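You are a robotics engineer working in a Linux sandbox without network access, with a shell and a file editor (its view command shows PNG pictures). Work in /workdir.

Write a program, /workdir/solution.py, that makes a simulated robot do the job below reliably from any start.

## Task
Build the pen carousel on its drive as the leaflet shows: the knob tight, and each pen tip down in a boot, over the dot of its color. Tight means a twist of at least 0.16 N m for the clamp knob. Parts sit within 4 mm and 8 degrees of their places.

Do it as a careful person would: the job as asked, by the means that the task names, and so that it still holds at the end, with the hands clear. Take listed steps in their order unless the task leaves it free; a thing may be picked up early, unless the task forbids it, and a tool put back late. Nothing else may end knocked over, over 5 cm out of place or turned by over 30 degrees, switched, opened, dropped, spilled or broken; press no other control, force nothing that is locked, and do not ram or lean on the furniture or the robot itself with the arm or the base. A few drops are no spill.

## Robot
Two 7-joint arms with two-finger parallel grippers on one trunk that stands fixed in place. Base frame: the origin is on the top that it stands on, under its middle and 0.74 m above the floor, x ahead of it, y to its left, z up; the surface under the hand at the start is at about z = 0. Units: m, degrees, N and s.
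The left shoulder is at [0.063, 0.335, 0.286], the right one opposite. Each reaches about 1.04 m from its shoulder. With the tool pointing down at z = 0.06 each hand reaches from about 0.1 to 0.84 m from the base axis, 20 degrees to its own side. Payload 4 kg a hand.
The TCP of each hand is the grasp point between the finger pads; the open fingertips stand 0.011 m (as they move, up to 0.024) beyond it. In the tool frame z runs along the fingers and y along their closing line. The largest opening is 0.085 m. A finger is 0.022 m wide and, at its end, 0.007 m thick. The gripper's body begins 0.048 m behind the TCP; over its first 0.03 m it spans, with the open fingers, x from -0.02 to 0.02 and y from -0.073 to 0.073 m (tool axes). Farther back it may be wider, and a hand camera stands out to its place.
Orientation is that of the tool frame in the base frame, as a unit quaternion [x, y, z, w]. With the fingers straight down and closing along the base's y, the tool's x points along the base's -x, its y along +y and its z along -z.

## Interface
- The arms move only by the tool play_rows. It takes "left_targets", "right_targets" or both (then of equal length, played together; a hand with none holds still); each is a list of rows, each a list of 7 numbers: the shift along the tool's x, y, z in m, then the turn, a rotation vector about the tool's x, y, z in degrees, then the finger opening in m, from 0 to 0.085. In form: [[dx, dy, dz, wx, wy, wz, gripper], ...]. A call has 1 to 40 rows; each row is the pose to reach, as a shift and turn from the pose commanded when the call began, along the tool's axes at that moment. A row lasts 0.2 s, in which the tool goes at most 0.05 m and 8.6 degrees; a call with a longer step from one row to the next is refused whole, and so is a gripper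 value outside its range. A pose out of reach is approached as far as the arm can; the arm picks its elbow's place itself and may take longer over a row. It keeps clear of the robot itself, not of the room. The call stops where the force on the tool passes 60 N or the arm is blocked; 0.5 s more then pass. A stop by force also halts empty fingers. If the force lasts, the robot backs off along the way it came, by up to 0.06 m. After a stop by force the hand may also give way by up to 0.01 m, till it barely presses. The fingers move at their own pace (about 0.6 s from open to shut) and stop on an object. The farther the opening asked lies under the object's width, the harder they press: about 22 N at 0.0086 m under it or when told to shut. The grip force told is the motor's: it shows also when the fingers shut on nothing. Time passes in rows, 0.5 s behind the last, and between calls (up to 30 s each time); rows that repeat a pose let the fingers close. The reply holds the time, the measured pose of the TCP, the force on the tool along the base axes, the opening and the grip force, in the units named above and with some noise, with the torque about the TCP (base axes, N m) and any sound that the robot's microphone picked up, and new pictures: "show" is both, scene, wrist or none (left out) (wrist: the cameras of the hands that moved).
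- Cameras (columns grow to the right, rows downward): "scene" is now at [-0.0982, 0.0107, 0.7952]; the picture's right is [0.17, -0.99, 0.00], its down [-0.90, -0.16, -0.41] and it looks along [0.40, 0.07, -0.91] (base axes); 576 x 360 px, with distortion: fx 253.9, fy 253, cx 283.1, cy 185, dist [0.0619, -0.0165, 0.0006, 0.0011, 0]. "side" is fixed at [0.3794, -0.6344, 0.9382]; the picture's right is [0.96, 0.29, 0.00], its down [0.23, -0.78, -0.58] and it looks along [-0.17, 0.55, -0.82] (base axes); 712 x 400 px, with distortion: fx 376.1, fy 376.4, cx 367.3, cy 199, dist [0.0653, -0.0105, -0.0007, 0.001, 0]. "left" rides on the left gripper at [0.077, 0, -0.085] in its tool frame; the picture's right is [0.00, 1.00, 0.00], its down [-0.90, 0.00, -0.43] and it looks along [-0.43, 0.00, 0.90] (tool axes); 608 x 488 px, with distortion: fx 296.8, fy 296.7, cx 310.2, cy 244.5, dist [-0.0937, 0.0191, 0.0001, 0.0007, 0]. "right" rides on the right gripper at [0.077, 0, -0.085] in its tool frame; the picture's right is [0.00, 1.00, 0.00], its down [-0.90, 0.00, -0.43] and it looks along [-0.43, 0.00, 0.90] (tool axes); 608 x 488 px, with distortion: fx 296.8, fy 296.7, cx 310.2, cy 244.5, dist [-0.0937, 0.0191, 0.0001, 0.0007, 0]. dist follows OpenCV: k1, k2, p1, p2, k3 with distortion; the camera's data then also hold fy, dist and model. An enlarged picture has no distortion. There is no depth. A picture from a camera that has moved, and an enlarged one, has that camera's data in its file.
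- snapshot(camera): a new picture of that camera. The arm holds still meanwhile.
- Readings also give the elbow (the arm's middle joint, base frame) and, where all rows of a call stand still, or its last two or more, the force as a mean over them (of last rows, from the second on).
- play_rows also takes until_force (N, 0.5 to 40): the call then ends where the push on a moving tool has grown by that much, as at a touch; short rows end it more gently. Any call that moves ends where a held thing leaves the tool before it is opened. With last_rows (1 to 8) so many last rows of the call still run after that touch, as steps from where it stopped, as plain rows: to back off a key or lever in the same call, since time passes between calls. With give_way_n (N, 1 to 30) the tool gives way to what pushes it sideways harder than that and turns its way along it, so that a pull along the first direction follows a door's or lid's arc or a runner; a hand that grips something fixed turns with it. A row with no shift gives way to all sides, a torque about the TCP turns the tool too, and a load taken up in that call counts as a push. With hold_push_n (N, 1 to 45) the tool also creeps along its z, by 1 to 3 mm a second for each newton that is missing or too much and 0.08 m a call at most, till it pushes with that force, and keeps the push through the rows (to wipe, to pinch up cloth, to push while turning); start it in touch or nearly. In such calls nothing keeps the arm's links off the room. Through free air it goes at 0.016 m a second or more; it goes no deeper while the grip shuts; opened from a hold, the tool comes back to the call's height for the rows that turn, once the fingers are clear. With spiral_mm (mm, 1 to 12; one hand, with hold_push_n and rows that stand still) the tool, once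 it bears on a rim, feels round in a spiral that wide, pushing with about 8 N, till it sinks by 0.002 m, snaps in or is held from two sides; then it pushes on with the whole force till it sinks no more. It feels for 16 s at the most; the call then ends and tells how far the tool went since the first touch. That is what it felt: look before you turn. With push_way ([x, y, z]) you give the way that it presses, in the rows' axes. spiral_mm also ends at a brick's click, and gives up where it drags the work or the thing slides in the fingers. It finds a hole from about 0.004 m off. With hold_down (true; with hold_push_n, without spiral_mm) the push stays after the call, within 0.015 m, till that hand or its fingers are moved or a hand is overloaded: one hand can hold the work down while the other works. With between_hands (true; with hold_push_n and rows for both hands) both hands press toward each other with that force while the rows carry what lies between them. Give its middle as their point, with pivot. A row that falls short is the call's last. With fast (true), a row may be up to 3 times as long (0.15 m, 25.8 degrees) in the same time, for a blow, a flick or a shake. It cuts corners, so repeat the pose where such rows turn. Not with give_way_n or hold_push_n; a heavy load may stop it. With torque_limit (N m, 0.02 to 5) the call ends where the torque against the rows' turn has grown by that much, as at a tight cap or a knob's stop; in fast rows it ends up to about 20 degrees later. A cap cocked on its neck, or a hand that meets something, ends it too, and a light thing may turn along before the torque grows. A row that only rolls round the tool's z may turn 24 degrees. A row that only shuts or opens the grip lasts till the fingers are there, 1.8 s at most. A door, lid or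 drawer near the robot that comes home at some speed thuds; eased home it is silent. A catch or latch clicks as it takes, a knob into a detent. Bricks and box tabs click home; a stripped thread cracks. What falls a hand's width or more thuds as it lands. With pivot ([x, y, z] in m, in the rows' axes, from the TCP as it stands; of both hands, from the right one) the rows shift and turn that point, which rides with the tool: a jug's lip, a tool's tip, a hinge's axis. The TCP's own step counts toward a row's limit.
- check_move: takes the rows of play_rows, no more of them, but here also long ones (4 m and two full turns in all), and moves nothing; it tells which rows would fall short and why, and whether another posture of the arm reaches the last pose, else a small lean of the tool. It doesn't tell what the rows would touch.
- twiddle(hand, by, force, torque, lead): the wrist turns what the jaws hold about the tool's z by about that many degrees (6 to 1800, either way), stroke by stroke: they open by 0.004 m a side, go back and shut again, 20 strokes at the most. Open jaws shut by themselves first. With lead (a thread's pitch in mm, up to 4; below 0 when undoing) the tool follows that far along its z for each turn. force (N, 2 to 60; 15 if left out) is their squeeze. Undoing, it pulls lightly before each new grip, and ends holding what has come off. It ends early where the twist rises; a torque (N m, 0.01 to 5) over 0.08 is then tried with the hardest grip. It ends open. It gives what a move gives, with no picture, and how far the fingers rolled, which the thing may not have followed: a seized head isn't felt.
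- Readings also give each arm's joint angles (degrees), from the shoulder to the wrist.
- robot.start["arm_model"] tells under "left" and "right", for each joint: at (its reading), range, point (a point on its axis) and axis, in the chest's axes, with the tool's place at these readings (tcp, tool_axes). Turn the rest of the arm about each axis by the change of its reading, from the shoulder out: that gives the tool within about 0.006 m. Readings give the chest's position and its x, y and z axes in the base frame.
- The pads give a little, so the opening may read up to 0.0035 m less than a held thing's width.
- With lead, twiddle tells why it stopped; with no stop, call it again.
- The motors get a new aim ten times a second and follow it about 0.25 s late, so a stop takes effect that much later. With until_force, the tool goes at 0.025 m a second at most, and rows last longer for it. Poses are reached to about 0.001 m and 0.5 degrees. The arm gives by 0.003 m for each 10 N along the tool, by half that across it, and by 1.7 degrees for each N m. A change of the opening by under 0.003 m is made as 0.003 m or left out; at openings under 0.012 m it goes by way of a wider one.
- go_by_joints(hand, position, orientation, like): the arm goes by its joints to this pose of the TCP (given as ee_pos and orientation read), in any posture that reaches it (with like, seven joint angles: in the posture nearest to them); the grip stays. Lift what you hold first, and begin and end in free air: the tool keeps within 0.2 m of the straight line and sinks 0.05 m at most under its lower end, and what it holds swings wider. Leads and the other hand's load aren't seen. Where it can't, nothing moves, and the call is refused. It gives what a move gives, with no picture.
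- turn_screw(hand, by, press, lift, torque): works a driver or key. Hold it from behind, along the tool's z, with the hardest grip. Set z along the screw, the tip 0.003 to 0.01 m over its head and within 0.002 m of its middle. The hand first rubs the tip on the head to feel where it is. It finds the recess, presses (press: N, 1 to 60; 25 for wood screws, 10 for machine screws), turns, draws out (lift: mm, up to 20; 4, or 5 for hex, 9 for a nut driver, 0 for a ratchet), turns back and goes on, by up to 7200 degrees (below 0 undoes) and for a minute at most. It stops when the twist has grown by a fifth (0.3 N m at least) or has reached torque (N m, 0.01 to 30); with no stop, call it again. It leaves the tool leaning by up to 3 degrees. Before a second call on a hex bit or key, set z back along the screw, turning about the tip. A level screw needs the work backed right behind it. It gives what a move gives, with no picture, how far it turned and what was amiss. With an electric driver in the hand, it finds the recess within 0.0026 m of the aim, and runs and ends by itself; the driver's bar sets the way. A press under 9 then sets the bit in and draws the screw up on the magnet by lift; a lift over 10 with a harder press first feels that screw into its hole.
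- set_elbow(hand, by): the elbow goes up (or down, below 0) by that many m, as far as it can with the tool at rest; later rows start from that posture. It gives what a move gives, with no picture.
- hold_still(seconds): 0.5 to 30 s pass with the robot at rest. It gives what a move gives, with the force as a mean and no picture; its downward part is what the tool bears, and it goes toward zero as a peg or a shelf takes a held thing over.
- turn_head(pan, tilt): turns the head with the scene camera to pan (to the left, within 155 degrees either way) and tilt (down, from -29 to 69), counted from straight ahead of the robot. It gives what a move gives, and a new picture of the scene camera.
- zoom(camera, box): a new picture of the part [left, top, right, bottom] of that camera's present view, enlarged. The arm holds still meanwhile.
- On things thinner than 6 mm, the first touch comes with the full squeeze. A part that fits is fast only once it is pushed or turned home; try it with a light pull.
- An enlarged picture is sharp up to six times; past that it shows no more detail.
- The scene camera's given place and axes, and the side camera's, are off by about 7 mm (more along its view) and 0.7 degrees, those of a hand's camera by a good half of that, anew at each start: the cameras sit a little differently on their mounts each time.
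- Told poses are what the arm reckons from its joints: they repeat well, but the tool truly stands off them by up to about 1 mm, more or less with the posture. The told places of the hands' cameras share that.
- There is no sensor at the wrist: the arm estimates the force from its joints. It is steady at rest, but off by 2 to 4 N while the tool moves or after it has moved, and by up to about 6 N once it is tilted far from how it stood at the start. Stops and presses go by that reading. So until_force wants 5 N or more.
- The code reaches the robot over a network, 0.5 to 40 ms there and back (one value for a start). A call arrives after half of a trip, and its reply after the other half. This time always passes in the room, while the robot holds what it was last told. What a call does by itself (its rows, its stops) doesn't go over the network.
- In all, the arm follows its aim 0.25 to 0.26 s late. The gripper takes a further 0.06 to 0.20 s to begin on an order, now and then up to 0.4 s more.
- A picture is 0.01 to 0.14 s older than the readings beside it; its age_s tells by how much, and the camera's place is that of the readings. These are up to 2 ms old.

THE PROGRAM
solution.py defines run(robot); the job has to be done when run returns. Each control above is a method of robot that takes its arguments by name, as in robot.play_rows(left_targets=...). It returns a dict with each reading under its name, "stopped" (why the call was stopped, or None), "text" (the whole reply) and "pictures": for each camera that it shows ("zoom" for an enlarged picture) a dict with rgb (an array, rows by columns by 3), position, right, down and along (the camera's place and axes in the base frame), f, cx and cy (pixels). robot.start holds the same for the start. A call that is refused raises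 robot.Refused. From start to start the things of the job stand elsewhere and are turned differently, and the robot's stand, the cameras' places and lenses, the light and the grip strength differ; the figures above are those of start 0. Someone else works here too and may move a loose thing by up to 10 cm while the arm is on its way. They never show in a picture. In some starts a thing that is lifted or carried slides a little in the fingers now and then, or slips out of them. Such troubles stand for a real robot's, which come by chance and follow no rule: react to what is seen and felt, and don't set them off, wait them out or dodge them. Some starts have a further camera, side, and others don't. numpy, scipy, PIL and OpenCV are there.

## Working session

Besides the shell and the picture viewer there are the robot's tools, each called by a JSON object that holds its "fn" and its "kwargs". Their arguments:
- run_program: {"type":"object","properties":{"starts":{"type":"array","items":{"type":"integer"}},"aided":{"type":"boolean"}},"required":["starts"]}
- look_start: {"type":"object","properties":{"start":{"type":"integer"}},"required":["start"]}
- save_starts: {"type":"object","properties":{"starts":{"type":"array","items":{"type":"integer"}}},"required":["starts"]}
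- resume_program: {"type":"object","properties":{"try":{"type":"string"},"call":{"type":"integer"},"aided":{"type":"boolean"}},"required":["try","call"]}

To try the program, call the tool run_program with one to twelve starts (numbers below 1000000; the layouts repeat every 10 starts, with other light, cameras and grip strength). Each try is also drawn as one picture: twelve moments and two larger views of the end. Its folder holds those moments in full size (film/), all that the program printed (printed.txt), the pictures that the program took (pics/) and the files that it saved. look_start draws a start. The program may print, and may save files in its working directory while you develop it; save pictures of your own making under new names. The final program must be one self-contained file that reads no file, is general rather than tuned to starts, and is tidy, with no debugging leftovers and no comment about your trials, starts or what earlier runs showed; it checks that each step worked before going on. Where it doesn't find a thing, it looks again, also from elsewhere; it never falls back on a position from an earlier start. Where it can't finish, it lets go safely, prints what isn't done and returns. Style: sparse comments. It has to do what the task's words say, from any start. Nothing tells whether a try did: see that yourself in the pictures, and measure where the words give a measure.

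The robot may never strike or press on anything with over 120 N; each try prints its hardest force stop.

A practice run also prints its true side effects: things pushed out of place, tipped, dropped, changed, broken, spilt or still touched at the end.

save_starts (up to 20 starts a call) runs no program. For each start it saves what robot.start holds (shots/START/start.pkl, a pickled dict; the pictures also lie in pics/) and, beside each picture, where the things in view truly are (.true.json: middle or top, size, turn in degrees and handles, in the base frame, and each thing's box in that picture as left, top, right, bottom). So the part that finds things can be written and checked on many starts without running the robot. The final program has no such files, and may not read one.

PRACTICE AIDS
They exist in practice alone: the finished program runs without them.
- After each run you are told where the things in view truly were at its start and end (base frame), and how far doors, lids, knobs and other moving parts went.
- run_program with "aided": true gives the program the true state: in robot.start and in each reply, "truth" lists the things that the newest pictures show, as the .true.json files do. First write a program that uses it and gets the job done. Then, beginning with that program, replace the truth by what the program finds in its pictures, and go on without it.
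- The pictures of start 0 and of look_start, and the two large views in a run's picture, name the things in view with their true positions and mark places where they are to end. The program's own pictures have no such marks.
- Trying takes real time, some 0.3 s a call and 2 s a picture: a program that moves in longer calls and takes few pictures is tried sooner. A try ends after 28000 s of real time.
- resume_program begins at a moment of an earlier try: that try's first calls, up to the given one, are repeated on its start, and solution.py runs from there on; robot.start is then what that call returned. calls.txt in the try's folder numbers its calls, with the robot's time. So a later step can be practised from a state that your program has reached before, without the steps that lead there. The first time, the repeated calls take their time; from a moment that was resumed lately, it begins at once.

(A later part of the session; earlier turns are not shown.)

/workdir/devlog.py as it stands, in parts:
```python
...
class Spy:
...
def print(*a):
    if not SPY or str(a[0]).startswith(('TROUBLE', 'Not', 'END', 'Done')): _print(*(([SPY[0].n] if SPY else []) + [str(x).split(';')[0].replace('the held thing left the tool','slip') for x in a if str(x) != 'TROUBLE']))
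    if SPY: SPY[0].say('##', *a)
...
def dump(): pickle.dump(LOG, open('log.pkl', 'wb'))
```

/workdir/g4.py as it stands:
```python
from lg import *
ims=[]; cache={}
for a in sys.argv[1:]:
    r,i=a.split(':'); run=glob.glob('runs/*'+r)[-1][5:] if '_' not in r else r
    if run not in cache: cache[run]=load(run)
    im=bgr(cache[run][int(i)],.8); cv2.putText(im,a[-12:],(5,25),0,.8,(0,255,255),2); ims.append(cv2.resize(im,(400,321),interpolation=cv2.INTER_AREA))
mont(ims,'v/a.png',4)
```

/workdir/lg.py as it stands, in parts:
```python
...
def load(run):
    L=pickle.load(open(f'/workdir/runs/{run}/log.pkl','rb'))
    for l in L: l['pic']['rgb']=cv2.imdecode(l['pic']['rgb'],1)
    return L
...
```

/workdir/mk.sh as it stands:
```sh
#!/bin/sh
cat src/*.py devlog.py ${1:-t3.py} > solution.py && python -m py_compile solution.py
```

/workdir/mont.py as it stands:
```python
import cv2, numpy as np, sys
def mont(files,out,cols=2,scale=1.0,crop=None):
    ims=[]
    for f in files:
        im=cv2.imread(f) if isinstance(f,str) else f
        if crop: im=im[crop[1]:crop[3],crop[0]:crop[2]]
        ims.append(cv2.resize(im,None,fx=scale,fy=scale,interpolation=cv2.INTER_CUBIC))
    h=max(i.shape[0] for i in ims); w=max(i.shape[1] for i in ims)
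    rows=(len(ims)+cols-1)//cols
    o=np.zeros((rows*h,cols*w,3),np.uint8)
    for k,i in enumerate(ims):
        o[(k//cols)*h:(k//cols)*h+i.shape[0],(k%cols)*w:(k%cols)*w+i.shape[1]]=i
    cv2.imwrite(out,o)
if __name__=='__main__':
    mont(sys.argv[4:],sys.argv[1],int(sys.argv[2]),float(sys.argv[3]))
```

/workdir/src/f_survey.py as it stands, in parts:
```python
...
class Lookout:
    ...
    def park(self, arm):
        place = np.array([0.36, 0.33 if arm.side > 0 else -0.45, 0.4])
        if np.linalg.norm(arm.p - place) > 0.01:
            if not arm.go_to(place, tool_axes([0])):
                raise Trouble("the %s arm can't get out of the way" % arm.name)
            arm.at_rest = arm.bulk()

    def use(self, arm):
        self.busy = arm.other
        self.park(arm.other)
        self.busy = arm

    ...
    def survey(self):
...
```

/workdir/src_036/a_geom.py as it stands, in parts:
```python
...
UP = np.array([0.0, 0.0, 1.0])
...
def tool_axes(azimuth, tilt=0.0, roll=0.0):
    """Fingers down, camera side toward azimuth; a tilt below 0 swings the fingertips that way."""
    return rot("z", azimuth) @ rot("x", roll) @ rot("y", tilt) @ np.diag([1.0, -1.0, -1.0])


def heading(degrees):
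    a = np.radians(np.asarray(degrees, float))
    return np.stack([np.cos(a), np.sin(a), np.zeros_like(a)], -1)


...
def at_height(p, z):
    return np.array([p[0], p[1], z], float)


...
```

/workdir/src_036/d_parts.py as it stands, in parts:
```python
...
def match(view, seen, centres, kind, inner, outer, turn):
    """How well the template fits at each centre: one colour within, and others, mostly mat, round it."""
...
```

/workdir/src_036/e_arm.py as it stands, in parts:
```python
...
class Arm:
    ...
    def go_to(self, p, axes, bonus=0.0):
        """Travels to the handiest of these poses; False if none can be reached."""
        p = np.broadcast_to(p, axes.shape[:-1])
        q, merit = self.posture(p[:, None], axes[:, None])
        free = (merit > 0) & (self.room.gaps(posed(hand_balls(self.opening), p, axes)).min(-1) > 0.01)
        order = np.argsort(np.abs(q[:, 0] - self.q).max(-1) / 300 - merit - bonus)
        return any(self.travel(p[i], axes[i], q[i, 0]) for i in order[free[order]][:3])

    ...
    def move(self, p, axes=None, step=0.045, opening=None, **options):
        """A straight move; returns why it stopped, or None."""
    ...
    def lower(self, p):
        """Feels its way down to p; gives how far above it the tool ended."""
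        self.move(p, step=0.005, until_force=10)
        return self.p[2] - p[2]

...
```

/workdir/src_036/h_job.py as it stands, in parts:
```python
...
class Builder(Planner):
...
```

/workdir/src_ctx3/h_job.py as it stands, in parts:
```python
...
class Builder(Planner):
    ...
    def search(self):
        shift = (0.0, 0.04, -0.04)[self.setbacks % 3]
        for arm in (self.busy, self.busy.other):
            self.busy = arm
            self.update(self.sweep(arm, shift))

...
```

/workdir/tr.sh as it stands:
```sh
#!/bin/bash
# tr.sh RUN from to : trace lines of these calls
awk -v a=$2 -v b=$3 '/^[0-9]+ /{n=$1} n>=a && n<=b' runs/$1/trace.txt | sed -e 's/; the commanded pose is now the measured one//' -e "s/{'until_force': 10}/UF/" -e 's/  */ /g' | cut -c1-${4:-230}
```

```bash
cd /workdir; ./tr.sh 038_start20 360 392 210; echo; ./tr.sh 038_start25 356 380 210 | grep -v zoom
```

```text
360 play l 742+1.5 [ 0.0492 -0.0549 0.1603] q [ 73 47 -4 80 -19 92 -25] F [-0.4, -0.3, -0.6] w 0.028 0.1 (5, [-70.7, -0.2, -70.5, 28.0]) 
361 go_b l 745+2.7 [ 0.0758 -0.0815 0.1054] q [ 61 49 -26 85 1 74 -39] F [-0.7, 0.1, -0.8] w 0.028 0.1 
362 zoom l [224, 149, 403, 292] # 87
## track boot [ 0.229 -0.2798 0. ] 0.91 0.91 open 0.25
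## take boot None left cost 8.4 [ 0.0383 -0.045 0.0093] 0.016 0.028 -30
363 play l 746+1.5 [ 0.0462 -0.0519 0.0674] q [ 63 50 -26 94 1 64 -40] F [0.5, -0.1, 0.9] w 0.028 0.1 (2, [-17.2, 0.0, 54.5, 28.0]) 
364 play l 747+0.7 [ 0.0462 -0.0514 0.0661] q [ 63 50 -26 94 1 63 -40] F [0.7, 1.4, 0.5] w 0.028 0.1 (8, [17.5, 0.0, 30.3, 28.0]) UF left hand out of reach, approached as far as the arm can: row 1 (row 1: the a
## TROUBLE the fingers didn't get down to the boot
365 play l 748+1.5 [ 0.0458 -0.0516 0.1603] q [ 62 40 -28 90 -2 76 -42] F [-0.5, -1.1, -0.9] w 0.028 0.1 (5, [-47.2, 0.2, -81.2, 28.0]) 
366 go_b l 759+10.3 [ 0.092 -0.0976 0.0885] q [ 53 68 -45 67 12 92 133] F [0.0, 1.2, 0.5] w 0.028 0.1 
367 zoom l [224, 152, 402, 295] # 88
## track boot [ 1.1373 -1.1931 0. ] 0.95 0.95 open 0.78
## take boot None left cost 7.5 [ 0.0395 -0.0462 0.0093] 0.016 0.028 45
368 play l 760+1.4 [ 0.0509 -0.056 0.0635] q [ 52 67 -46 81 12 80 130] F [0.5, -0.6, 0.6] w 0.028 0.1 (2, [23.6, -0.0, 59.1, 28.0]) 
369 play l 761+0.9 [ 0.0508 -0.0567 0.0583] q [ 52 67 -46 80 12 80 130] F [-0.7, 0.4, 1.2] w 0.028 0.0 (8, [-24.7, 0.0, 24.7, 28.0]) UF left hand out of reach, approached as far as the arm can: row 2 (row 2: th
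## TROUBLE the fingers didn't get down to the boot
370 play l 763+1.7 [ 0.0507 -0.056 0.1599] q [ 51 58 -49 79 7 89 128] F [-0.6, -0.4, 1.0] w 0.028 0.0 (6, [72.0, 0.0, -71.9, 28.0]) 
371 go_b l 765+2.1 [ 0.0929 -0.0987 0.0886] q [ 53 68 -45 66 12 93 133] F [-0.6, 0.0, -0.4] w 0.028 0.1 
372 zoom l [224, 153, 402, 295] # 89
## track boot [0.0721 0.0768 0. ] 0.96 0.96 open 0.77
## take boot None left cost 9.5 [ 0.0395 -0.0461 0.0093] 0.016 0.028 45
373 play l 766+1.4 [ 0.0512 -0.0556 0.0636] q [ 52 67 -46 81 12 81 130] F [-0.4, -0.8, -0.5] w 0.028 0.0 (2, [24.8, 0.1, 60.3, 28.0]) 
374 play l 767+0.9 [ 0.0503 -0.0565 0.0575] q [ 52 67 -46 80 13 80 130] F [-1.8, -0.3, -1.5] w 0.028 0.1 (8, [-24.7, 0.0, 24.7, 28.0]) UF left hand out of reach, approached as far as the arm can: row 2 (row 2: 
## TROUBLE the fingers didn't get down to the boot
375 play l 769+1.7 [ 0.0505 -0.0564 0.1612] q [ 51 58 -49 79 7 90 128] F [0.5, -0.1, 0.5] w 0.028 0.0 (6, [72.4, 0.0, -72.5, 28.0]) 
376 go_b l 777+8.1 [0.2389 0.0203 0.1696] q [ 58 17 -2 115 1 48 0] F [-0.5, 0.9, -0.6] w 0.028 0.0 
377 go_b l 780+2.6 [ 0.0773 -0.0828 0.1059] q [ 61 49 -27 85 2 74 -40] F [-0.4, -0.4, -0.1] w 0.028 0.1 
378 zoom l [225, 149, 403, 292] # 90
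## track boot [-1.0038 0.9473 0. ] 0.95 0.95 open 0.25
## take boot None left cost 10.3 [ 0.0385 -0.0451 0.0093] 0.016 0.028 -30
379 play l 781+1.5 [ 0.046 -0.0517 0.0674] q [ 63 49 -27 94 1 63 -41] F [0.8, 1.0, 0.2] w 0.028 0.1 (2, [-18.7, 0.0, 55.4, 28.0]) 
380 play l 782+0.7 [ 0.0459 -0.052 0.0663] q [ 63 50 -27 94 1 63 -41] F [0.9, -1.2, 0.3] w 0.028 0.1 (8, [17.5, 0.0, 30.3, 28.0]) UF left hand out of reach, approached as far as the arm can: row 1 (row 1: the a
## TROUBLE the fingers didn't get down to the boot
381 play l 783+1.5 [ 0.0465 -0.0522 0.1598] q [ 61 40 -29 91 -2 75 -42] F [0.0, 0.5, -0.5] w 0.028 0.0 (5, [-46.6, 0.1, -81.3, 28.0]) 
382 go_b l 786+2.9 [ 0.0915 -0.0983 0.0882] q [ 72 60 -1 68 -18 94 -22] F [0.0, 0.2, -1.3] w 0.028 0.0 
383 zoom l [223, 149, 402, 292] # 91
## track boot [-1.053 0.6739 0. ] 0.82 0.82 open 0.07
384 go_b l 795+9.1 [ 0.0911 -0.0972 0.0887] q [ 53 68 -45 67 12 92 133] F [-1.2, 0.2, 1.3] w 0.028 0.0 
385 zoom l [225, 152, 402, 295] # 92
## track boot [ 2.036 -1.4983 0. ] 0.95 0.95 open 0.78
## take boot None left cost 11.5 [ 0.0395 -0.046 0.0093] 0.016 0.028 45
386 play l 797+1.5 [ 0.0506 -0.0556 0.0635] q [ 52 67 -46 81 12 80 130] F [-0.3, 0.0, -0.8] w 0.028 0.0 (2, [23.0, 0.4, 58.5, 28.0]) 
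387 play l 798+0.9 [ 0.0506 -0.0559 0.0586] q [ 52 67 -46 81 13 80 130] F [-0.8, 0.8, -0.3] w 0.028 0.1 (8, [-24.7, 0.0, 24.7, 28.0]) UF left hand out of reach, approached as far as the arm can: row 2 (row 2: t
## TROUBLE the fingers didn't get down to the boot
388 play l 799+1.7 [ 0.0503 -0.0565 0.1603] q [ 51 58 -49 79 7 90 128] F [-1.6, 0.5, 0.2] w 0.028 0.0 (6, [71.6, -0.1, -71.8, 28.0]) 
389 go_b l 807+8.0 [0.2392 0.0224 0.17 ] q [ 57 17 -3 115 1 48 -1] F [-1.8, -0.1, -0.5] w 0.028 0.0 
390 go_b l 810+2.6 [ 0.0767 -0.0828 0.1058] q [ 61 49 -26 85 2 74 -40] F [0.6, -0.5, -0.6] w 0.028 0.1 
391 zoom l [224, 148, 403, 292] # 93
## track boot [-1.0719 0.7555 0. ] 0.93 0.93 open 0.25
## take boot None left cost 12.3 [ 0.0384 -0.0452 0.0093] 0.016 0.028 -30
392 play l 811+1.5 [ 0.0463 -0.0518 0.0675] q [ 63 50 -26 94 1 64 -41] F [1.1, 1.0, 0.0] w 0.028 0.0 (2, [-18.6, 0.2, 55.3, 28.0]) 

356 go_b r 711+2.2 [0.0821 0.1133 0.087 ] q [ 64 65 -22 62 -5 95 -36] F [-0.3, -1.9, -1.7] w 0.0284 0.0 
## track boot [-0.1805 -0.6356 0. ] 0.80 0.84 open 0.07
## take boot None right cost 14.4 [0.0272 0.0551 0.0098] 0.016 0.028 -46
358 play r 712+1.6 [0.039 0.0681 0.0636] q [ 65 61 -23 77 -6 83 -36] F [0.2, 0.4, -2.2] w 0.0284 0.0 (2, [-25.7, 1.3, 61.3, 28.0]) 
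359 play r 713+0.9 [0.0394 0.0684 0.0584] q [ 65 62 -23 77 -6 82 -36] F [0.3, -1.3, -0.5] w 0.0284 0.1 (7, [25.3, -0.9, 24.1, 28.0]) UF right hand out of reach, approached as far as the arm can: row 2 (row 2: t
## TROUBLE the fingers didn't get down to the boot
360 play r 715+1.7 [0.0401 0.0687 0.1603] q [ 64 53 -24 75 -8 92 -39] F [1.1, -1.1, -3.4] w 0.0284 0.1 (6, [-73.6, 2.5, -70.0, 28.0]) 
361 go_b r 725+10.3 [0.0821 0.1127 0.0867] q [ 56 71 -45 62 12 96 131] F [-0.1, -1.5, -1.2] w 0.0284 0.1 
## track boot [0.4215 0.9379 0. ] 0.93 0.93 open 0.77
## take boot None right cost 15.1 [0.0276 0.0561 0.0098] 0.016 0.028 46
363 play r 727+1.3 [0.0401 0.0686 0.0634] q [ 55 68 -44 76 11 83 129] F [1.6, 0.6, -2.3] w 0.0284 0.1 (2, [24.7, -0.6, 60.2, 28.0]) 
364 play r 728+1.0 [0.04 0.0687 0.0577] q [ 55 69 -44 76 11 83 129] F [1.8, -0.8, -1.7] w 0.0284 0.1 (7, [-25.3, 0.9, 24.1, 28.0]) UF right hand out of reach, approached as far as the arm can: row 2 (row 2: the
## TROUBLE the fingers didn't get down to the boot
365 play r 729+1.7 [0.0402 0.0685 0.1604] q [ 54 60 -48 75 7 92 126] F [1.9, -1.1, -3.6] w 0.0284 0.0 (6, [74.1, -2.8, -70.4, 28.0]) 
366 go_b r 732+2.2 [0.0822 0.1139 0.0863] q [ 56 71 -45 61 12 96 132] F [1.0, -1.8, -0.7] w 0.0284 0.1 
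## track boot [-0.084 0.084 0. ] 0.92 0.92 open 0.76
## take boot None right cost 17.1 [0.0275 0.0561 0.0098] 0.016 0.028 46
368 play r 733+1.4 [0.0397 0.0689 0.0636] q [ 55 68 -44 76 11 83 129] F [1.8, 2.1, -2.3] w 0.0284 0.1 (2, [25.3, -0.8, 60.9, 28.0]) 
369 play r 734+0.9 [0.0398 0.0691 0.058 ] q [ 55 69 -44 76 11 83 129] F [0.7, 0.1, -1.1] w 0.0284 0.0 (7, [-25.3, 0.9, 24.1, 28.0]) UF right hand out of reach, approached as far as the arm can: row 2 (row 2: th
## TROUBLE the fingers didn't get down to the boot
370 play r 736+1.7 [0.0403 0.0688 0.1602] q [ 54 60 -48 75 6 92 126] F [0.2, -1.0, -4.7] w 0.0284 0.0 (6, [73.9, -2.6, -70.3, 28.0]) 
371 go_b r 738+2.1 [0.0819 0.114 0.0869] q [ 56 71 -45 61 12 96 132] F [1.5, -2.7, -0.5] w 0.0284 0.1 
## track boot [0.0608 0.0813 0. ] 0.92 0.92 open 0.77
373 go_b r 748+9.9 [0.0663 0.0985 0.1047] q [ 65 51 -24 80 0 77 -40] F [0.3, -1.5, -2.5] w 0.0284 0.0 
## track boot [-0.5808 -0.4289 0. ] 0.96 0.96 open 0.26
375 go_b r 750+2.2 [0.0815 0.1132 0.0867] q [ 64 65 -22 62 -5 95 -36] F [1.2, -2.8, -2.7] w 0.0284 0.0 
## track boot [ 0.2164 -0.3383 0. ] 0.98 0.98 open 0.07
## take boot None right cost 19.3 [0.0272 0.0555 0.0098] 0.016 0.028 -46
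377 play r 751+1.6 [0.0393 0.068 0.0635] q [ 65 62 -23 77 -6 83 -36] F [2.0, -0.3, -3.5] w 0.0284 0.0 (2, [-25.4, 1.3, 60.9, 28.0]) 
378 play r 752+0.9 [0.0395 0.0686 0.0587] q [ 65 62 -22 77 -6 83 -36] F [2.9, -0.9, -2.1] w 0.0284 0.0 (7, [25.3, -0.9, 24.1, 28.0]) UF right hand out of reach, approached as far as the arm can: row 2 (row 2: t
## TROUBLE the fingers didn't get down to the boot
379 play r 754+1.7 [0.039 0.0684 0.1603] q [ 64 53 -24 75 -8 93 -39] F [2.1, -1.6, -3.9] w 0.0284 0.1 (6, [-73.5, 2.9, -69.7, 28.0]) 
380 go_b r 756+2.2 [0.0821 0.1134 0.0865] q [ 64 65 -21 62 -5 95 -36] F [0.0, -1.4, -1.3] w 0.0284 0.1 
```

```bash
cd /workdir && ./tr.sh 038_start27 366 475 190 | grep -v -E 'go_b' 
```

```text
366 play r 720+1.4 [ 0.2673 -0.0743 0.1041] q [ 6 41 -67 123 51 52 121] F [2.1, 0.1, 0.0] w 0.0329 0.0 (1, [0.0, 0.0, 0.0, 33.0]) 
367 play r 721+1.1 [ 0.2669 -0.0745 0.1389] q [ 2 38 -73 121 46 56 125] F [0.7, 1.3, -0.7] w 0.0329 0.0 (3, [0.0, -0.1, -35.0, 33.0]) 
368 play r 722+1.0 [ 0.2668 -0.074 0.189 ] q [ -3 35 -80 116 39 64 131] F [0.4, 1.5, -0.8] w 0.0329 0.0 (2, [-0.0, 0.1, -50.0, 33.0]) 
369 zoom r [189, 133, 434, 329] # 92
## confirm guide [-0.0697 -0.0047 -0.0219] 0.75
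372 zoom l [222, 150, 399, 291] # 93
## track knob [ 0.1853 -1.8723 0. ] 0.55 0.57 
## TROUBLE the knob isn't where it was
373 play l 733+1.5 [0.1244 0.2064 0.1597] q [ 59 29 -2 122 0 74 -1] F [2.2, -2.0, -3.1] w 0.0211 0.1 (4, [-49.5, 0.3, -49.4, 21.0]) 
376 zoom l [124, 0, 484, 290] # 94
378 zoom l [124, 0, 484, 290] # 95
380 zoom l [124, 0, 484, 290] # 96
382 zoom l [124, 0, 484, 290] # 97
384 zoom l [124, 0, 484, 290] # 98
386 zoom l [124, 0, 484, 290] # 99
388 zoom l [202, 113, 419, 288] # 100
391 zoom l [202, 113, 420, 288] # 101
393 zoom l [203, 113, 421, 287] # 102
## hunt knob None [0.0848 0.2713 0.01 ] 3
## locate knob [0.0862 0.2734 0.0107] [-0.03 -0.02 1. ] support 0.76 colour 0.90 open -1.83
395 zoom l [223, 152, 399, 293] # 103
## track knob [ 0.0941 -0.2145 0. ] 0.79 0.79 
## take knob None left cost 2.3 [0.0862 0.2732 0.0107] 0.0292 0.0412 45
396 play l 774+1.5 [0.094 0.2578 0.0635] q [ 28 57 -50 134 33 59 128] F [3.6, -2.4, 0.5] w 0.0412 0.1 (2, [24.6, 1.2, 60.1, 41.2]) 
397 play l 776+1.9 [0.0941 0.2575 0.0286] q [ 30 62 -45 133 38 55 126] F [2.0, -2.4, 2.8] w 0.0412 0.0 (7, [-24.8, -1.2, 24.7, 41.2]) UF 
398 play l 778+1.6 [0.0942 0.2575 0.0287] q [ 30 62 -46 133 38 55 126] F [2.0, -2.2, 2.8] w 0.0301 31.4 (1, [0.0, 0.0, 0.0, 21.2]) 
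399 play l 779+1.5 [0.095 0.256 0.0983] q [ 25 52 -55 133 28 64 131] F [4.2, -5.6, -3.6] w 0.0301 31.7 (5, [49.5, 2.5, -49.4, 21.2]) 
401 zoom l [214, 214, 409, 370] # 104
## load knob [-0. -0.0385 -0. ] 0.76 [0. 0. 0.] False
## lay [0.39 0.09 0.0127] cost 0.5
404 play l 793+3.5 [0.3981 0.1036 0.0306] q [-13 57 -27 105 -27 44 137] F [1.2, 0.2, 3.0] w 0.0301 31.2 (15, [-49.5, 0.0, 49.5, 21.2]) UF 
405 play l 794+0.9 [0.3982 0.1034 0.0306] q [-13 57 -27 105 -27 44 137] F [0.9, 0.2, 3.0] w 0.0384 0.0 (1, [0.0, 0.0, 0.0, 38.1]) 
406 play l 795+1.2 [0.3983 0.1035 0.0663] q [-14 52 -28 106 -27 48 134] F [1.9, -0.3, -0.3] w 0.0387 0.0 (3, [24.7, 0.0, -24.7, 38.1]) 
407 play l 796+0.9 [0.4287 0.1555 0.0908] q [-18 50 -26 100 -23 58 134] F [-0.3, -1.5, 1.7] w 0.0387 0.2 (2, [-24.7, 0.0, -60.3, 38.1]) 
409 zoom l [223, 149, 399, 291] # 105
## track knob [ -7.4294 -12.4369 -0.0178] 0.20 0.34 
## TROUBLE the knob isn't where it was
410 play l 801+1.1 [0.3899 0.0893 0.1607] q [ 7 30 -41 106 24 54 136] F [2.2, -0.4, -0.8] w 0.0387 0.0 (2, [-0.3, 0.2, -38.0, 38.1]) 
412 zoom l [124, 0, 484, 290] # 106
414 zoom l [202, 113, 420, 287] # 107
416 zoom l [203, 114, 420, 288] # 108
419 zoom l [202, 113, 420, 288] # 109
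## hunt knob None [0.385 0.0789 0.01 ] 3
## locate knob [0.3843 0.0797 0.0159] [-0.51 -0.86 0. ] support 0.69 colour 0.85 open 0.11
421 zoom l [219, 142, 402, 289] # 110
## track knob [0.3327 0.2772 0. ] 0.77 0.77 
## take knob None left cost 1.1 [0.3846 0.0799 0.0159] 0.0292 0.0412 35
422 play l 826+1.9 [0.3754 0.0645 0.0636] q [ 65 46 5 101 32 57 -143] F [0.4, -0.9, -1.1] w 0.0415 0.2 (2, [20.4, 0.0, 56.6, 41.2]) 
423 play l 828+2.1 [0.3764 0.0643 0.0291] q [ 64 50 4 101 34 53 -146] F [2.2, 0.2, -0.7] w 0.0415 0.0 (8, [-20.1, 0.0, 28.7, 41.2]) UF 
424 play l 830+1.6 [0.3764 0.0643 0.029 ] q [ 64 50 4 101 34 53 -146] F [2.2, 0.2, -0.6] w 0.0295 31.8 (1, [0.0, 0.0, 0.0, 21.2]) 
425 play l 832+1.5 [0.3761 0.0648 0.0986] q [ 64 42 4 100 32 61 -141] F [0.5, -0.8, -1.2] w 0.0295 31.6 (5, [40.2, 0.0, -57.3, 21.2]) 
428 zoom l [209, 201, 414, 365] # 111
## load knob [-0. 0.3636 -0. ] 0.68 [0. 0. 0.] True
429 zoom l [134, 16, 489, 301] # 112
## carrier [ 0.0301 0.1568 -0.2174] -0.1 0.76
430 play l 840+0.9 [ 0.2779 -0.0682 0.1534] q [ 31 47 -1 93 -47 78 -36] F [2.1, 0.0, 2.6] w 0.0295 30.7 (1, [-0.0, -0.4, 0.0, 21.2]) 
431 play l 842+1.7 [ 0.2774 -0.0682 0.1268] q [ 31 50 -1 93 -47 76 -34] F [2.3, -0.5, 2.6] w 0.0295 31.0 (6, [22.0, -0.0, 15.5, 21.2]) UF 
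## seat Seat(kind='knob', dot=None) fall 0.4 cost 0.1 [-0.3581 -0.0766 -0.2331]
432 play l 843+1.1 [ 0.2773 -0.0681 0.1269] q [ 31 50 -1 93 -47 76 -34] F [2.2, -0.4, 2.7] w 0.0347 0.1 (1, [0.0, 0.0, 0.0, 34.2]) 
433 play l 844+1.2 [ 0.2778 -0.0679 0.1626] q [ 31 46 -1 93 -47 79 -37] F [1.7, -0.8, 0.2] w 0.0347 0.1 (3, [-28.6, 0.0, -20.2, 34.2]) 
434 play l 845+0.9 [ 0.3372 -0.0318 0.1759] q [ 25 48 0 84 -43 87 -38] F [1.6, -1.3, 1.4] w 0.0347 0.1 (2, [28.6, -0.0, -64.8, 34.2]) 
435 zoom l [249, 164, 376, 266] # 113
## confirm knob [-0.2588 0.5647 -0.2548] 0.52
## TROUBLE the knob doesn't seem to sit right
437 zoom l [124, 0, 484, 290] # 114
439 zoom l [203, 114, 421, 289] # 115
441 zoom l [202, 113, 419, 288] # 116
443 zoom l [203, 112, 420, 287] # 117
## hunt knob None [ 0.2665 -0.0743 0.04 ] 3
## locate knob [ 0.2664 -0.0743 0.1194] [ 0.01 0. -1. ] support 0.59 colour 0.92 open 0.66
446 zoom l [222, 150, 399, 292] # 118
## track knob [ 0.3625 -0.063 0. ] 0.69 0.69 
## take knob None left cost 8.8 [ 0.2668 -0.0743 0.1194] 0.0292 0.0412 44
447 play l 873+1.3 [ 0.2833 -0.0736 0.1712] q [ 28 52 -28 73 -14 86 128] F [3.0, -1.3, 1.0] w 0.0415 0.1 (2, [24.1, -0.0, 59.6, 41.2]) 
448 play l 875+1.9 [ 0.2835 -0.0738 0.1364] q [ 28 55 -27 74 -13 82 130] F [2.2, -0.7, 3.5] w 0.0415 0.1 (7, [-24.4, -0.1, 25.1, 41.2]) UF 
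449 play l 876+1.3 [ 0.2867 -0.073 0.1393] q [ 27 55 -27 74 -13 82 130] F [5.5, 1.0, 8.5] w 0.0232 14.9 (1, [0.0, 0.0, 0.0, 21.2]) 
450 play l 877+0.8 [ 0.2841 -0.0733 0.1613] q [ 27 53 -28 74 -13 84 129] F [2.4, -2.6, 0.2] w 0.0211 0.1 (5, [48.8, 0.2, -50.2, 21.2]) stopped in row 2 (left hand): the held thing left the t
## TROUBLE stopped in row 2 (left hand): the held thing left the tool
452 zoom l [124, 0, 484, 290] # 119
454 zoom l [202, 112, 420, 287] # 120
456 zoom l [202, 112, 420, 287] # 121
458 zoom l [203, 113, 420, 287] # 122
## hunt knob None [ 0.2268 -0.2133 0.01 ] 3
## locate knob [ 0.2274 -0.2982 0.0398] [0.49 0.25 0.83] support 0.26 colour 0.35 open -1.61
460 zoom l [202, 113, 420, 288] # 123
462 zoom l [201, 113, 419, 288] # 124
464 zoom l [202, 113, 420, 287] # 125
## hunt knob None [ 0.2665 -0.0743 0.04 ] 3
## locate knob [ 0.2665 -0.0743 0.1197] [-0. 0.01 -1. ] support 0.59 colour 0.92 open 0.43
466 zoom l [233, 145, 389, 271] # 126
468 zoom l [223, 151, 400, 293] # 127
## track knob [0.0275 0.0605 0. ] 0.64 0.64 
## take knob None left cost 8.8 [ 0.2665 -0.0742 0.1197] 0.0292 0.0412 -44
469 play l 921+1.4 [ 0.2742 -0.0603 0.1713] q [ 28 30 -6 116 -59 50 -47] F [2.5, 1.1, 2.4] w 0.0412 0.1 (2, [-24.5, -0.3, 60.0, 41.2]) 
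470 play l 923+2.2 [ 0.2747 -0.0601 0.1359] q [ 28 34 -6 118 -64 47 -40] F [0.7, -0.7, 3.0] w 0.0412 0.0 (8, [24.5, 0.3, 25.0, 41.2]) UF 
471 play l 924+0.9 [ 0.2746 -0.0603 0.1371] q [ 28 34 -6 118 -63 48 -41] F [0.6, 1.7, 3.0] w 0.0285 25.0 (1, [0.0, 0.0, 0.0, 21.2]) 
472 play l 925+0.9 [ 0.2751 -0.0604 0.1681] q [ 28 30 -5 117 -60 51 -46] F [2.6, 0.1, 0.6] w 0.0208 0.1 (5, [-49.1, -0.6, -49.9, 21.2]) stopped in row 3 (left hand): the held thing left the 
## TROUBLE stopped in row 3 (left hand): the held thing left the tool
474 zoom l [124, 0, 484, 290] # 128
```

```bash
cd /workdir && python3 g4.py 038_start27:93 038_start27:100 038_start27:104 038_start27:105 038_start27:110 038_start27:111 038_start27:113 038_start27:115; grep -m2 "out of reach" runs/038_start20/trace.txt | cut -c130-500
```

```text
9.5, 8.0]) {'until_force': 10}  left hand out of reach, approached as far as the arm can: row 9 (row 9: the arm would meet the robot's body; short by 0.005 m and 0.0 degrees)
, 8.0])   right hand out of reach, approached as far as the arm can: row 2 (row 2: the arm would meet the robot's body; short by 0.017 m and 0.0 degrees)
```

View /workdir/v/a.png

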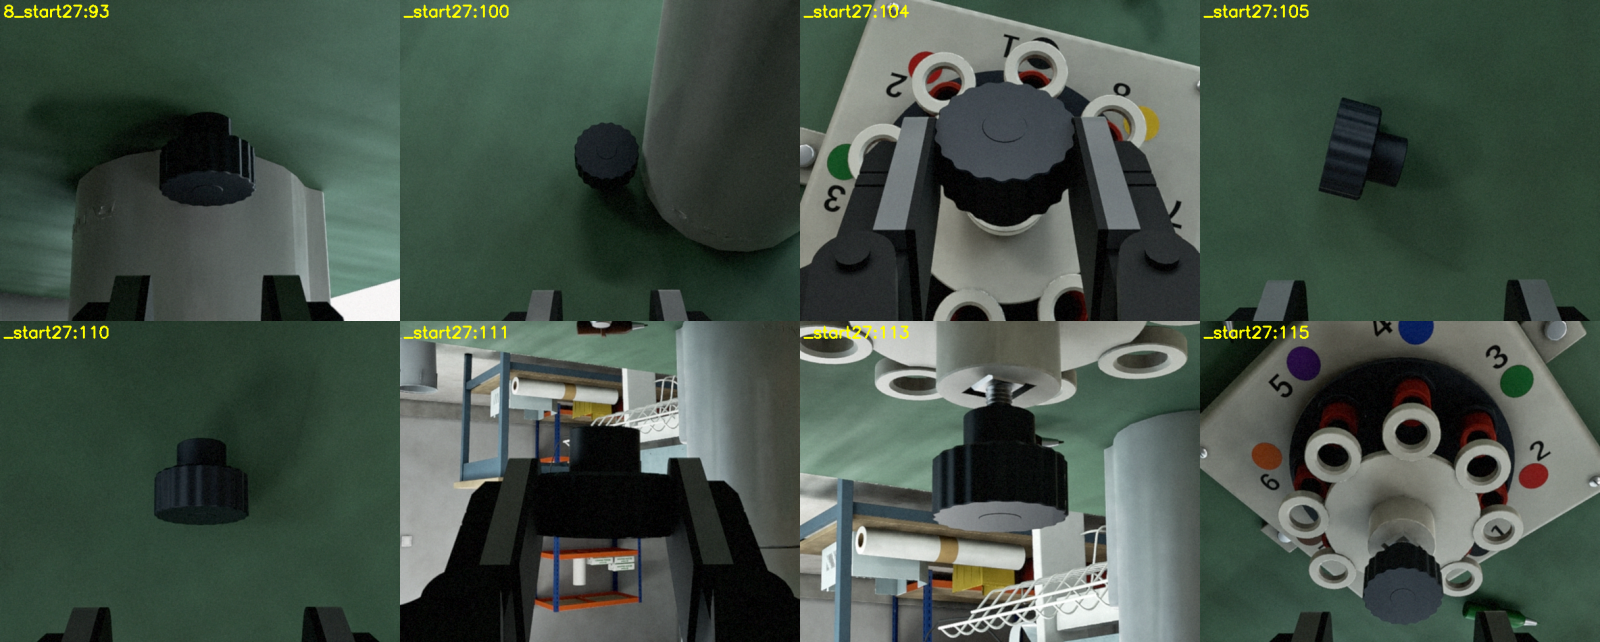

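```bash
cd /workdir && ./tr.sh 038_start23 386 480 170 | grep -E '##|out of reach|stopped' | cut -c1-200 | head -24; cat > r5.py <<'E'
import glob,re,collections,numpy as np
D=collections.defaultdict(list)
for f in sorted(glob.glob('runs/0[23]*/trace.txt')):
    if int(f[5:8])<27: continue
    for l in open(f):
        m=re.match(r'##\s+(track|confirm|load|review|knob) ?(\w+)? ?\S* ?\[[^\]]*\] ([\d.-]+)(?: ([\d.-]+))?',l)
        if m: D[m[1],m[2]].append(float(m[4] if m[1]=='track' else m[3]))
for k,v in sorted(D.items(),key=str): v=np.sort(v); print(k,len(v),'low',v[:12].round(2).tolist(),'10%% %.2f med %.2f'%(np.percentile(v,10),np.median(v)))
E
python3 r5.py
```

```text
## confirm guide [ 0.3992 -0.2556 -0.1597] 0.75
## track knob [-3.6232 -4.2848 0. ] 0.41 0.51 
## TROUBLE the knob isn't where it was
## hunt knob None [0.1089 0.3011 0.01 ] 2
## locate knob [0.1095 0.3003 0.0163] [-0.78 0.62 -0.08] support 0.58 colour 0.79 open 0.05
## track knob [0.4205 0.1759 0. ] 0.63 0.63 
## take knob None right cost 9.0 [0.1099 0.3004 0.0163] 0.0292 0.0412 -30
415 play r 831+1.3 [0.1237 0.2883 0.0725] q [ 70 50 -1 84 -42 42 -81] F [-0.2, -0.2, 0.1] w 0.0416 0.1 (2, [-17.3, 0.2, 54.6, 41.2]) right hand out of reach, approached a
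416 play r 832+1.1 [0.1229 0.2899 0.0631] q [ 70 51 -1 84 -43 41 -80] F [-0.4, -0.4, -1.2] w 0.0416 0.0 (9, [13.8, -0.0, 42.1, 41.2]) UF right hand out of reach, approach
## TROUBLE the fingers didn't get down to the knob
417 play r 834+1.5 [0.1229 0.2891 0.1414] q [ 72 44 2 82 -39 50 -88] F [-0.8, -1.0, -1.3] w 0.0416 0.0 (5, [-48.6, 0.1, -83.8, 41.2]) right hand out of reach, approached 
## track knob [ 0.3853 -0.3724 0. ] 0.70 0.7 
## take knob None right cost 10.4 [0.1103 0.3001 0.0163] 0.0292 0.0412 -30
420 play r 836+1.2 [0.1221 0.2894 0.0705] q [ 70 50 -1 84 -42 42 -81] F [0.0, -1.4, -0.7] w 0.0416 0.0 (2, [-17.0, -0.2, 54.4, 41.2]) right hand out of reach, approached 
421 play r 837+0.9 [0.1221 0.2894 0.0689] q [ 70 50 -1 84 -42 42 -81] F [-0.7, -1.5, 0.0] w 0.0416 0.0 (9, [14.8, -0.4, 39.2, 41.2]) UF right hand out of reach, approache
## TROUBLE the fingers didn't get down to the knob
422 play r 838+1.0 [0.1225 0.2901 0.0964] q [ 71 48 0 83 -41 45 -83] F [0.2, -0.6, 0.1] w 0.0416 0.1 (5, [-45.7, 0.0, -78.8, 41.2]) right hand out of reach, approached as
## track knob [-0.6823 0.3529 0. ] 0.64 0.64 
## take knob None right cost 12.6 [0.1096 0.3004 0.0163] 0.0292 0.0412 -30
425 play r 841+1.3 [0.1218 0.2897 0.0704] q [ 70 50 -1 84 -42 43 -81] F [-0.6, -1.2, 0.2] w 0.0416 0.0 (2, [-18.1, 0.1, 55.1, 41.2]) right hand out of reach, approached a
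426 play r 841+0.7 [0.1221 0.2895 0.0707] q [ 70 50 -1 84 -42 42 -81] F [-0.9, -1.3, 0.0] w 0.0416 0.2 (9, [14.5, -0.3, 39.3, 41.2]) UF right hand out of reach, approache
## TROUBLE the fingers didn't get down to the knob
427 play r 843+1.3 [0.1216 0.2897 0.1339] q [ 71 44 1 82 -39 49 -86] F [-0.2, -1.3, -0.2] w 0.0416 0.1 (5, [-44.7, -0.0, -77.3, 41.2]) right hand out of reach, approached
## track knob [0.6231 0.0288 0. ] 0.69 0.69 
('confirm', 'boot') 471 low [0.45, 0.65, 0.79, 0.83, 0.85, 0.85, 0.85, 0.85, 0.86, 0.86, 0.86, 0.86] 10% 0.89 med 0.96
('confirm', 'guide') 57 low [0.67, 0.7, 0.7, 0.71, 0.71, 0.71, 0.71, 0.72, 0.73, 0.73, 0.73, 0.73] 10% 0.71 med 0.77
('confirm', 'knob') 56 low [0.52, 0.86, 0.88, 0.89, 0.89, 0.9, 0.9, 0.91, 0.91, 0.91, 0.91, 0.91] 10% 0.90 med 0.94
('confirm', 'pen') 425 low [0.34, 0.64, 0.71, 0.72, 0.76, 0.76, 0.77, 0.77, 0.78, 0.78, 0.78, 0.79] 10% 0.82 med 0.89
('confirm', 'sleeve') 57 low [0.69, 0.69, 0.73, 0.73, 0.75, 0.75, 0.76, 0.76, 0.77, 0.77, 0.77, 0.78] 10% 0.76 med 0.86
('confirm', 'wheel') 59 low [0.66, 0.71, 0.72, 0.73, 0.74, 0.74, 0.75, 0.76, 0.77, 0.77, 0.77, 0.77] 10% 0.75 med 0.83
('knob', None) 56 low [0.71, 0.76, 0.77, 0.77, 0.78, 0.79, 0.8, 0.8, 0.8, 0.8, 0.81, 0.81] 10% 0.80 med 0.85
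('load', 'boot') 497 low [0.33, 0.36, 0.39, 0.39, 0.4, 0.4, 0.4, 0.41, 0.41, 0.41, 0.42, 0.42] 10% 0.50 med 0.65
('load', 'guide') 59 low [0.4, 0.58, 0.65, 0.7, 0.7, 0.71, 0.71, 0.71, 0.73, 0.74, 0.74, 0.74] 10% 0.71 med 0.79
('load', 'knob') 63 low [0.68, 0.69, 0.69, 0.7, 0.7, 0.71, 0.71, 0.72, 0.74, 0.74, 0.75, 0.76] 10% 0.71 med 0.81
('load', 'pen') 639 low [0.42, 0.42, 0.47, 0.47, 0.49, 0.51, 0.52, 0.52, 0.52, 0.53, 0.53, 0.53] 10% 0.74 med 0.86
('load', 'sleeve') 59 low [0.75, 0.78, 0.78, 0.8, 0.8, 0.82, 0.82, 0.82, 0.83, 0.83, 0.83, 0.83] 10% 0.82 med 0.89
('load', 'wheel') 61 low [0.56, 0.56, 0.59, 0.62, 0.62, 0.63, 0.63, 0.66, 0.66, 0.67, 0.67, 0.68] 10% 0.63 med 0.73
('review', 'boot') 456 low [0.66, 0.66, 0.67, 0.68, 0.69, 0.7, 0.71, 0.71, 0.71, 0.71, 0.72, 0.72] 10% 0.77 med 0.86
('review', 'pen') 640 low [0.59, 0.59, 0.61, 0.62, 0.63, 0.63, 0.64, 0.64, 0.64, 0.64, 0.65, 0.65] 10% 0.70 med 0.80
('track', 'boot') 710 low [0.09, 0.11, 0.12, 0.12, 0.12, 0.13, 0.13, 0.13, 0.7, 0.77, 0.8, 0.8] 10% 0.90 med 0.97
('track', 'guide') 66 low [0.68, 0.69, 0.69, 0.69, 0.69, 0.69, 0.69, 0.7, 0.7, 0.7, 0.7, 0.71] 10% 0.69 med 0.75
('track', 'knob') 113 low [0.34, 0.51, 0.55, 0.57, 0.57, 0.57, 0.59, 0.6, 0.61, 0.62, 0.63, 0.63] 10% 0.63 med 0.87
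('track', 'pen') 1765 low [0.0, 0.1, 0.13, 0.13, 0.14, 0.14, 0.15, 0.16, 0.16, 0.17, 0.18, 0.18] 10% 0.77 med 0.91
('track', 'sleeve') 75 low [0.11, 0.74, 0.75, 0.77, 0.78, 0.79, 0.79, 0.79, 0.8, 0.81, 0.81, 0.82] 10% 0.79 med 0.87
('track', 'wheel') 76 low [0.14, 0.19, 0.5, 0.62, 0.65, 0.74, 0.74, 0.75, 0.75, 0.76, 0.77, 0.78] 10% 0.75 med 0.84
```

```bash
cd /workdir && cat > t11.py <<'E'
def run(robot):
    raw=robot; robot = Spy(robot); job=Builder(robot); data=[]; rng=np.random.default_rng(0)
    try:
        for arm in job.arms: job.park(arm)
        job.survey()
        arm=job.arms[1]; job.use(arm)
        for name,c,bs in (('mast',np.zeros(3),(0,55)),('own',arm.shoulder,(0,)),('other',arm.other.shoulder,(-50,))):
          for b in bs:
            for az,tilt,roll in ((0,45,0),(180,-45,0),(180,-30,0),(0,20,0),(90,0,30),(0,0,0)):
                ax=tool_axes(b+az,tilt,roll)
                if roll and ax[:,2]@heading(b)>0: ax=tool_axes(b+90,0,-roll)
                p=at_height(c,.03)+.15*heading(b)
                if not arm.go_to(p+.1*UP,ax[None]): print('P',name,b,az,tilt,roll,'no'); continue
                for w in (.012,.06):
                  for z in (.028,.06):
                    for side in np.arange(-.09,.091,.03):
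                        ps=at_height(c,z)+np.arange(.15,0,-.004)[:,None]*heading(b)+side*heading(b+90)
                        t=raw.check_move(**{arm.name+'_targets':[[*(ax.T@(x-arm.p)).tolist(),0,0,0,w] for x in ps]})['text']
                        m=re.search(r'\(row (\d+): ([^;]*)',t)
                        data.append((name,c,b,az,tilt,roll,ax,w,z,side,ps,int(m[1])-1 if m else len(ps),m[2] if m else ''))
        pickle.dump(data,open('guard.pkl','wb'))
    finally: dump()
E
./mk.sh t11.py
```

```text
(no output)
```

{"fn": "run_program", "kwargs": {"starts": [20], "aided": true}}

```text
start 20: the program ran to its end; ended at 257 s after 710 calls; force stops 0; side effects: none; picture: runs/039_start20/film.png
truly, at the start (base frame, m): carousel wheel middle [0.402, 0.28, 0.012], turned -96.0 degrees; rubber boot middle [0.392, -0.106, 0.01], turned -179.0 degrees; rubber boot middle [0.278, 0.223, 0.01], turned 129.0 degrees; rubber boot middle [0.204, 0.172, 0.01], turned 59.0 degrees; rubber boot middle [0.088, 0.145, 0.01], turned 167.0 degrees; rubber boot middle [0.504, -0.044, 0.01], turned -12.0 degrees; rubber boot middle [0.363, 0.143, 0.01], turned -75.0 degrees; rubber boot middle [0.26, 0.283, 0.01], turned -19.0 degrees; rubber boot middle [0.205, 0.334, 0.01], turned 7.0 degrees; spacer sleeve middle [0.408, -0.165, 0.009], turned -179.0 degrees; pen guide middle [0.502, -0.292, 0.01], turned 74.0 degrees; black plotter pen middle [0.303, -0.112, 0.007], turned -82.0 degrees; red plotter pen middle [0.095, -0.148, 0.008], turned 164.0 degrees; green plotter pen middle [0.293, -0.089, 0.007], turned -123.0 degrees; blue plotter pen middle [0.215, 0.068, 0.008], turned 151.0 degrees; purple plotter pen middle [0.141, 0.033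, 0.008], turned 95.0 degrees
truly, at the end (base frame, m): carousel wheel middle [0.402, 0.28, 0.012], turned -96.0 degrees; rubber boot middle [0.392, -0.106, 0.01], turned -179.0 degrees; rubber boot middle [0.278, 0.223, 0.01], turned 129.0 degrees; rubber boot middle [0.204, 0.172, 0.01], turned 59.0 degrees; rubber boot middle [0.088, 0.145, 0.01], turned 167.0 degrees; rubber boot middle [0.504, -0.044, 0.01], turned -12.0 degrees; rubber boot middle [0.363, 0.143, 0.01], turned -75.0 degrees; rubber boot middle [0.26, 0.283, 0.01], turned -19.0 degrees; rubber boot middle [0.205, 0.334, 0.01], turned 7.0 degrees; spacer sleeve middle [0.408, -0.165, 0.009], turned -179.0 degrees; pen guide middle [0.502, -0.292, 0.01], turned 74.0 degrees; black plotter pen middle [0.303, -0.112, 0.007], turned -82.0 degrees; red plotter pen middle [0.095, -0.148, 0.008], turned 164.0 degrees; green plotter pen middle [0.293, -0.089, 0.007], turned -123.0 degrees; blue plotter pen middle [0.215, 0.068, 0.008], turned 151.0 degrees; purple plotter pen middle [0.141, 0.033, 0.008], turned 95.0 degrees
```

```bash
cd /workdir && cat > r6.py <<'E'
from lg import *
import itertools
D=pickle.load(open('runs/039_start20/guard.pkl','rb'))
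for key,g in itertools.groupby(D,key=lambda d:(d[0],)+d[2:6]):
    g=list(g); print(*key,' | '.join(' '.join('%3d'%(150-4*d[11]) if d[12].startswith('the arm') else '  -' if not d[12] else '  j' for d in g[i:i+7]) for i in (0,7,14)))
E
python3 r6.py
```

```text
mast 0 0 45 0  46  62  62  42  62  62  46 |  30  50  50  30  50  50  30 |  46  62  62  42  62  62  46
mast 0 180 -45 0  46  62  62  42  62  62  46 |  34  50  50  30  50  50  30 |  46  62  62  42  62  62  46
mast 0 180 -30 0  42  62  62  42  62  62  42 |  30  50  46  30  46  50  30 |  42  62  62  42  62  62  42
mast 0 0 20 0  46  58  58  42  58  58  46 |  30  50  50  26  50  50  30 |  46  58  58  42  58  58  46
mast 0 90 0 30   -  66  94  98  94  66   - |   -   -  70  78  70   -   - |   -  66  94  98  94  66   -
mast 0 0 0 0  46  58  58  66  58  58  46 |  38  58  58  58  58  58  38 |  46  58  58  66  58  58  46
mast 55 0 45 0  46  62  62  42  62 150 150 |  30  50  50  30  50 150 150 |  46  62  62  42  62 150 150
mast 55 180 -45 0  46  62  62  42  62 150 150 |  34  50  50  30  50 150 150 |  46  62  62  42  62 150 150
mast 55 180 -30 0  42  62  62  42  62 150 150 |  30  50  50  38  50 150 150 |  42  62  62  42  62 150 150
mast 55 0 20 0  46  58  58  42  58 150 150 |  30  50  46  30  46 150 150 |  46  58  58  42  58 150 150
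mast 55 90 0 30   -  66  94  98  94 150 150 |   -   -  70  78  70 150 150 |   -  66  94  98  94 150 150
mast 55 0 0 0  46  58  58  66  62  58  42 |  38  58  54  62  62  58  34 |  46  58  58  66  62  58  42
own 0 0 45 0  50  62  62  46  62  62  42 |  54  70  66  50  66  66  46 |  50  62  62  46  62  62  42
own 0 180 -45 0  46  62  62  54  62  62  42 |  54  70  66  58  70  66  46 |  46  62  62  54  62  62  42
own 0 180 -30 0   j   j  86  86   j   j   j |   j   j  86   j  82   j   j |   j   j  86  86   j   j   j
own 0 0 20 0   j   j   j   j   j   j   j |   j   j   j   j   j   j   j |   j   j   j   j   j   j   j
own 0 90 0 30   j  78  98 102  98   j   j |   j  78  98 102  98   j   j |   j  78  98 102  98   j   j
other -50 0 45 0  38  58  62  46  58  62  46 |  42  62  66  50  62  66  54 |  38  58  62  46  58  62  46
other -50 180 -45 0  38  58  62  54  58  62  50 |  42  62  66  54  62  66  54 |  38  58  62  54  58  62  50
other -50 180 -30 0  38  58  78  82  82  66  46 |  38  62  78  82  82  66  54 |  38  58  78  82  82  66  46
other -50 0 20 0  46  58  70  74  70  58  50 |  46  62  70  74  70  66  50 |  46  58  70  74  70  58  50
other -50 90 0 30  18  58  94 102  98  78  14 |  18  58  94 102  98  78  14 |  18  58  94 102  98  78  14
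other -50 0 0 0  58  74 102 106 102  90  62 |  58  78 102 106 102  90  62 |  58  74 102 106 102  90  62
```

```bash
cd /workdir && grep -E "^(364|369) " runs/038_start20/trace.txt | cut -c1-400; grep -E "^(359) " runs/038_start25/trace.txt | cut -c1-400; grep -E "^(415|416|417) " runs/038_start23/trace.txt | cut -c1-400; grep -E "^(367|368|369)\b" runs/038_start20/calls.txt | cut -c1-300
```

```text
364 play l 747+0.7 [ 0.0462 -0.0514  0.0661] q [ 63  50 -26  94   1  63 -40] F [0.7, 1.4, 0.5] w 0.028 0.1 (8, [17.5, 0.0, 30.3, 28.0]) {'until_force': 10}  left hand out of reach, approached as far as the arm can: row 1 (row 1: the arm would meet the robot's body; short by 0.003 m and 0.0 degrees)
369 play l 761+0.9 [ 0.0508 -0.0567  0.0583] q [ 52  67 -46  80  12  80 130] F [-0.7, 0.4, 1.2] w 0.028 0.0 (8, [-24.7, 0.0, 24.7, 28.0]) {'until_force': 10}  left hand out of reach, approached as far as the arm can: row 2 (row 2: the arm would meet the robot's body; short by 0.003 m and 0.0 degrees)
359 play r 713+0.9 [0.0394 0.0684 0.0584] q [ 65  62 -23  77  -6  82 -36] F [0.3, -1.3, -0.5] w 0.0284 0.1 (7, [25.3, -0.9, 24.1, 28.0]) {'until_force': 10}  right hand out of reach, approached as far as the arm can: row 2 (row 2: the arm would meet the robot's body; short by 0.005 m and 0.0 degrees)
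415 play r 831+1.3 [0.1237 0.2883 0.0725] q [ 70  50  -1  84 -42  42 -81] F [-0.2, -0.2, 0.1] w 0.0416 0.1 (2, [-17.3, 0.2, 54.6, 41.2])   right hand out of reach, approached as far as the arm can: row 2 (row 2: the arm would meet the robot's body; short by 0.013 m and 1.0 degrees)
416 play r 832+1.1 [0.1229 0.2899 0.0631] q [ 70  51  -1  84 -43  41 -80] F [-0.4, -0.4, -1.2] w 0.0416 0.0 (9, [13.8, -0.0, 42.1, 41.2]) {'until_force': 10}  right hand out of reach, approached as far as the arm can: row 3 (row 3: the arm would meet the robot's body; short by 0.005 m and 0.0 degrees)
417 play r 834+1.5 [0.1229 0.2891 0.1414] q [ 72  44   2  82 -39  50 -88] F [-0.8, -1.0, -1.3] w 0.0416 0.0 (5, [-48.6, 0.1, -83.8, 41.2])   right hand out of reach, approached as far as the arm can: row 5 (row 5: the arm would meet the robot's body; short by 0.019 m and 0.0 degrees)
367 758.7 s zoom
368 760.1 s play_rows
369 761.0 s play_rows
```

```bash
cd /workdir && cat > t13.py <<'E'
def run(robot):
    raw=robot; robot = Spy(robot); job=Builder(robot)
    try:
        for arm in job.arms: job.park(arm)
        job.survey()
        arm=job.arms[0]; job.use(arm); ax=tool_axes(-45,45); p=np.array([.0509,-.056,.0635])
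        arm.go_to(np.array([.092,-.0976,.0885]),ax[None]); arm.move(p,ax,opening=.028)
        def ask(d): 
            t=raw.check_move(left_targets=[[*(ax.T@(k*np.array(d))).tolist(),0,0,0,.028] for k in np.linspace(0,1,9)[1:]])['text']; print('P',d,t)
        for d in ([0,0,-.035],[.02,0,-.035],[0,-.02,-.035],[.02,.02,-.035],[-.02,-.02,-.035],[-.02,.02,0],[.04,-.04,-.035]): ask(d)
        arm.lower(p-.03*UP); ask([0,0,-.01]); arm.move(p); arm.move(p-.03*UP); arm.move(p)
    finally: dump()
E
./mk.sh t13.py
```

```text
(no output)
```

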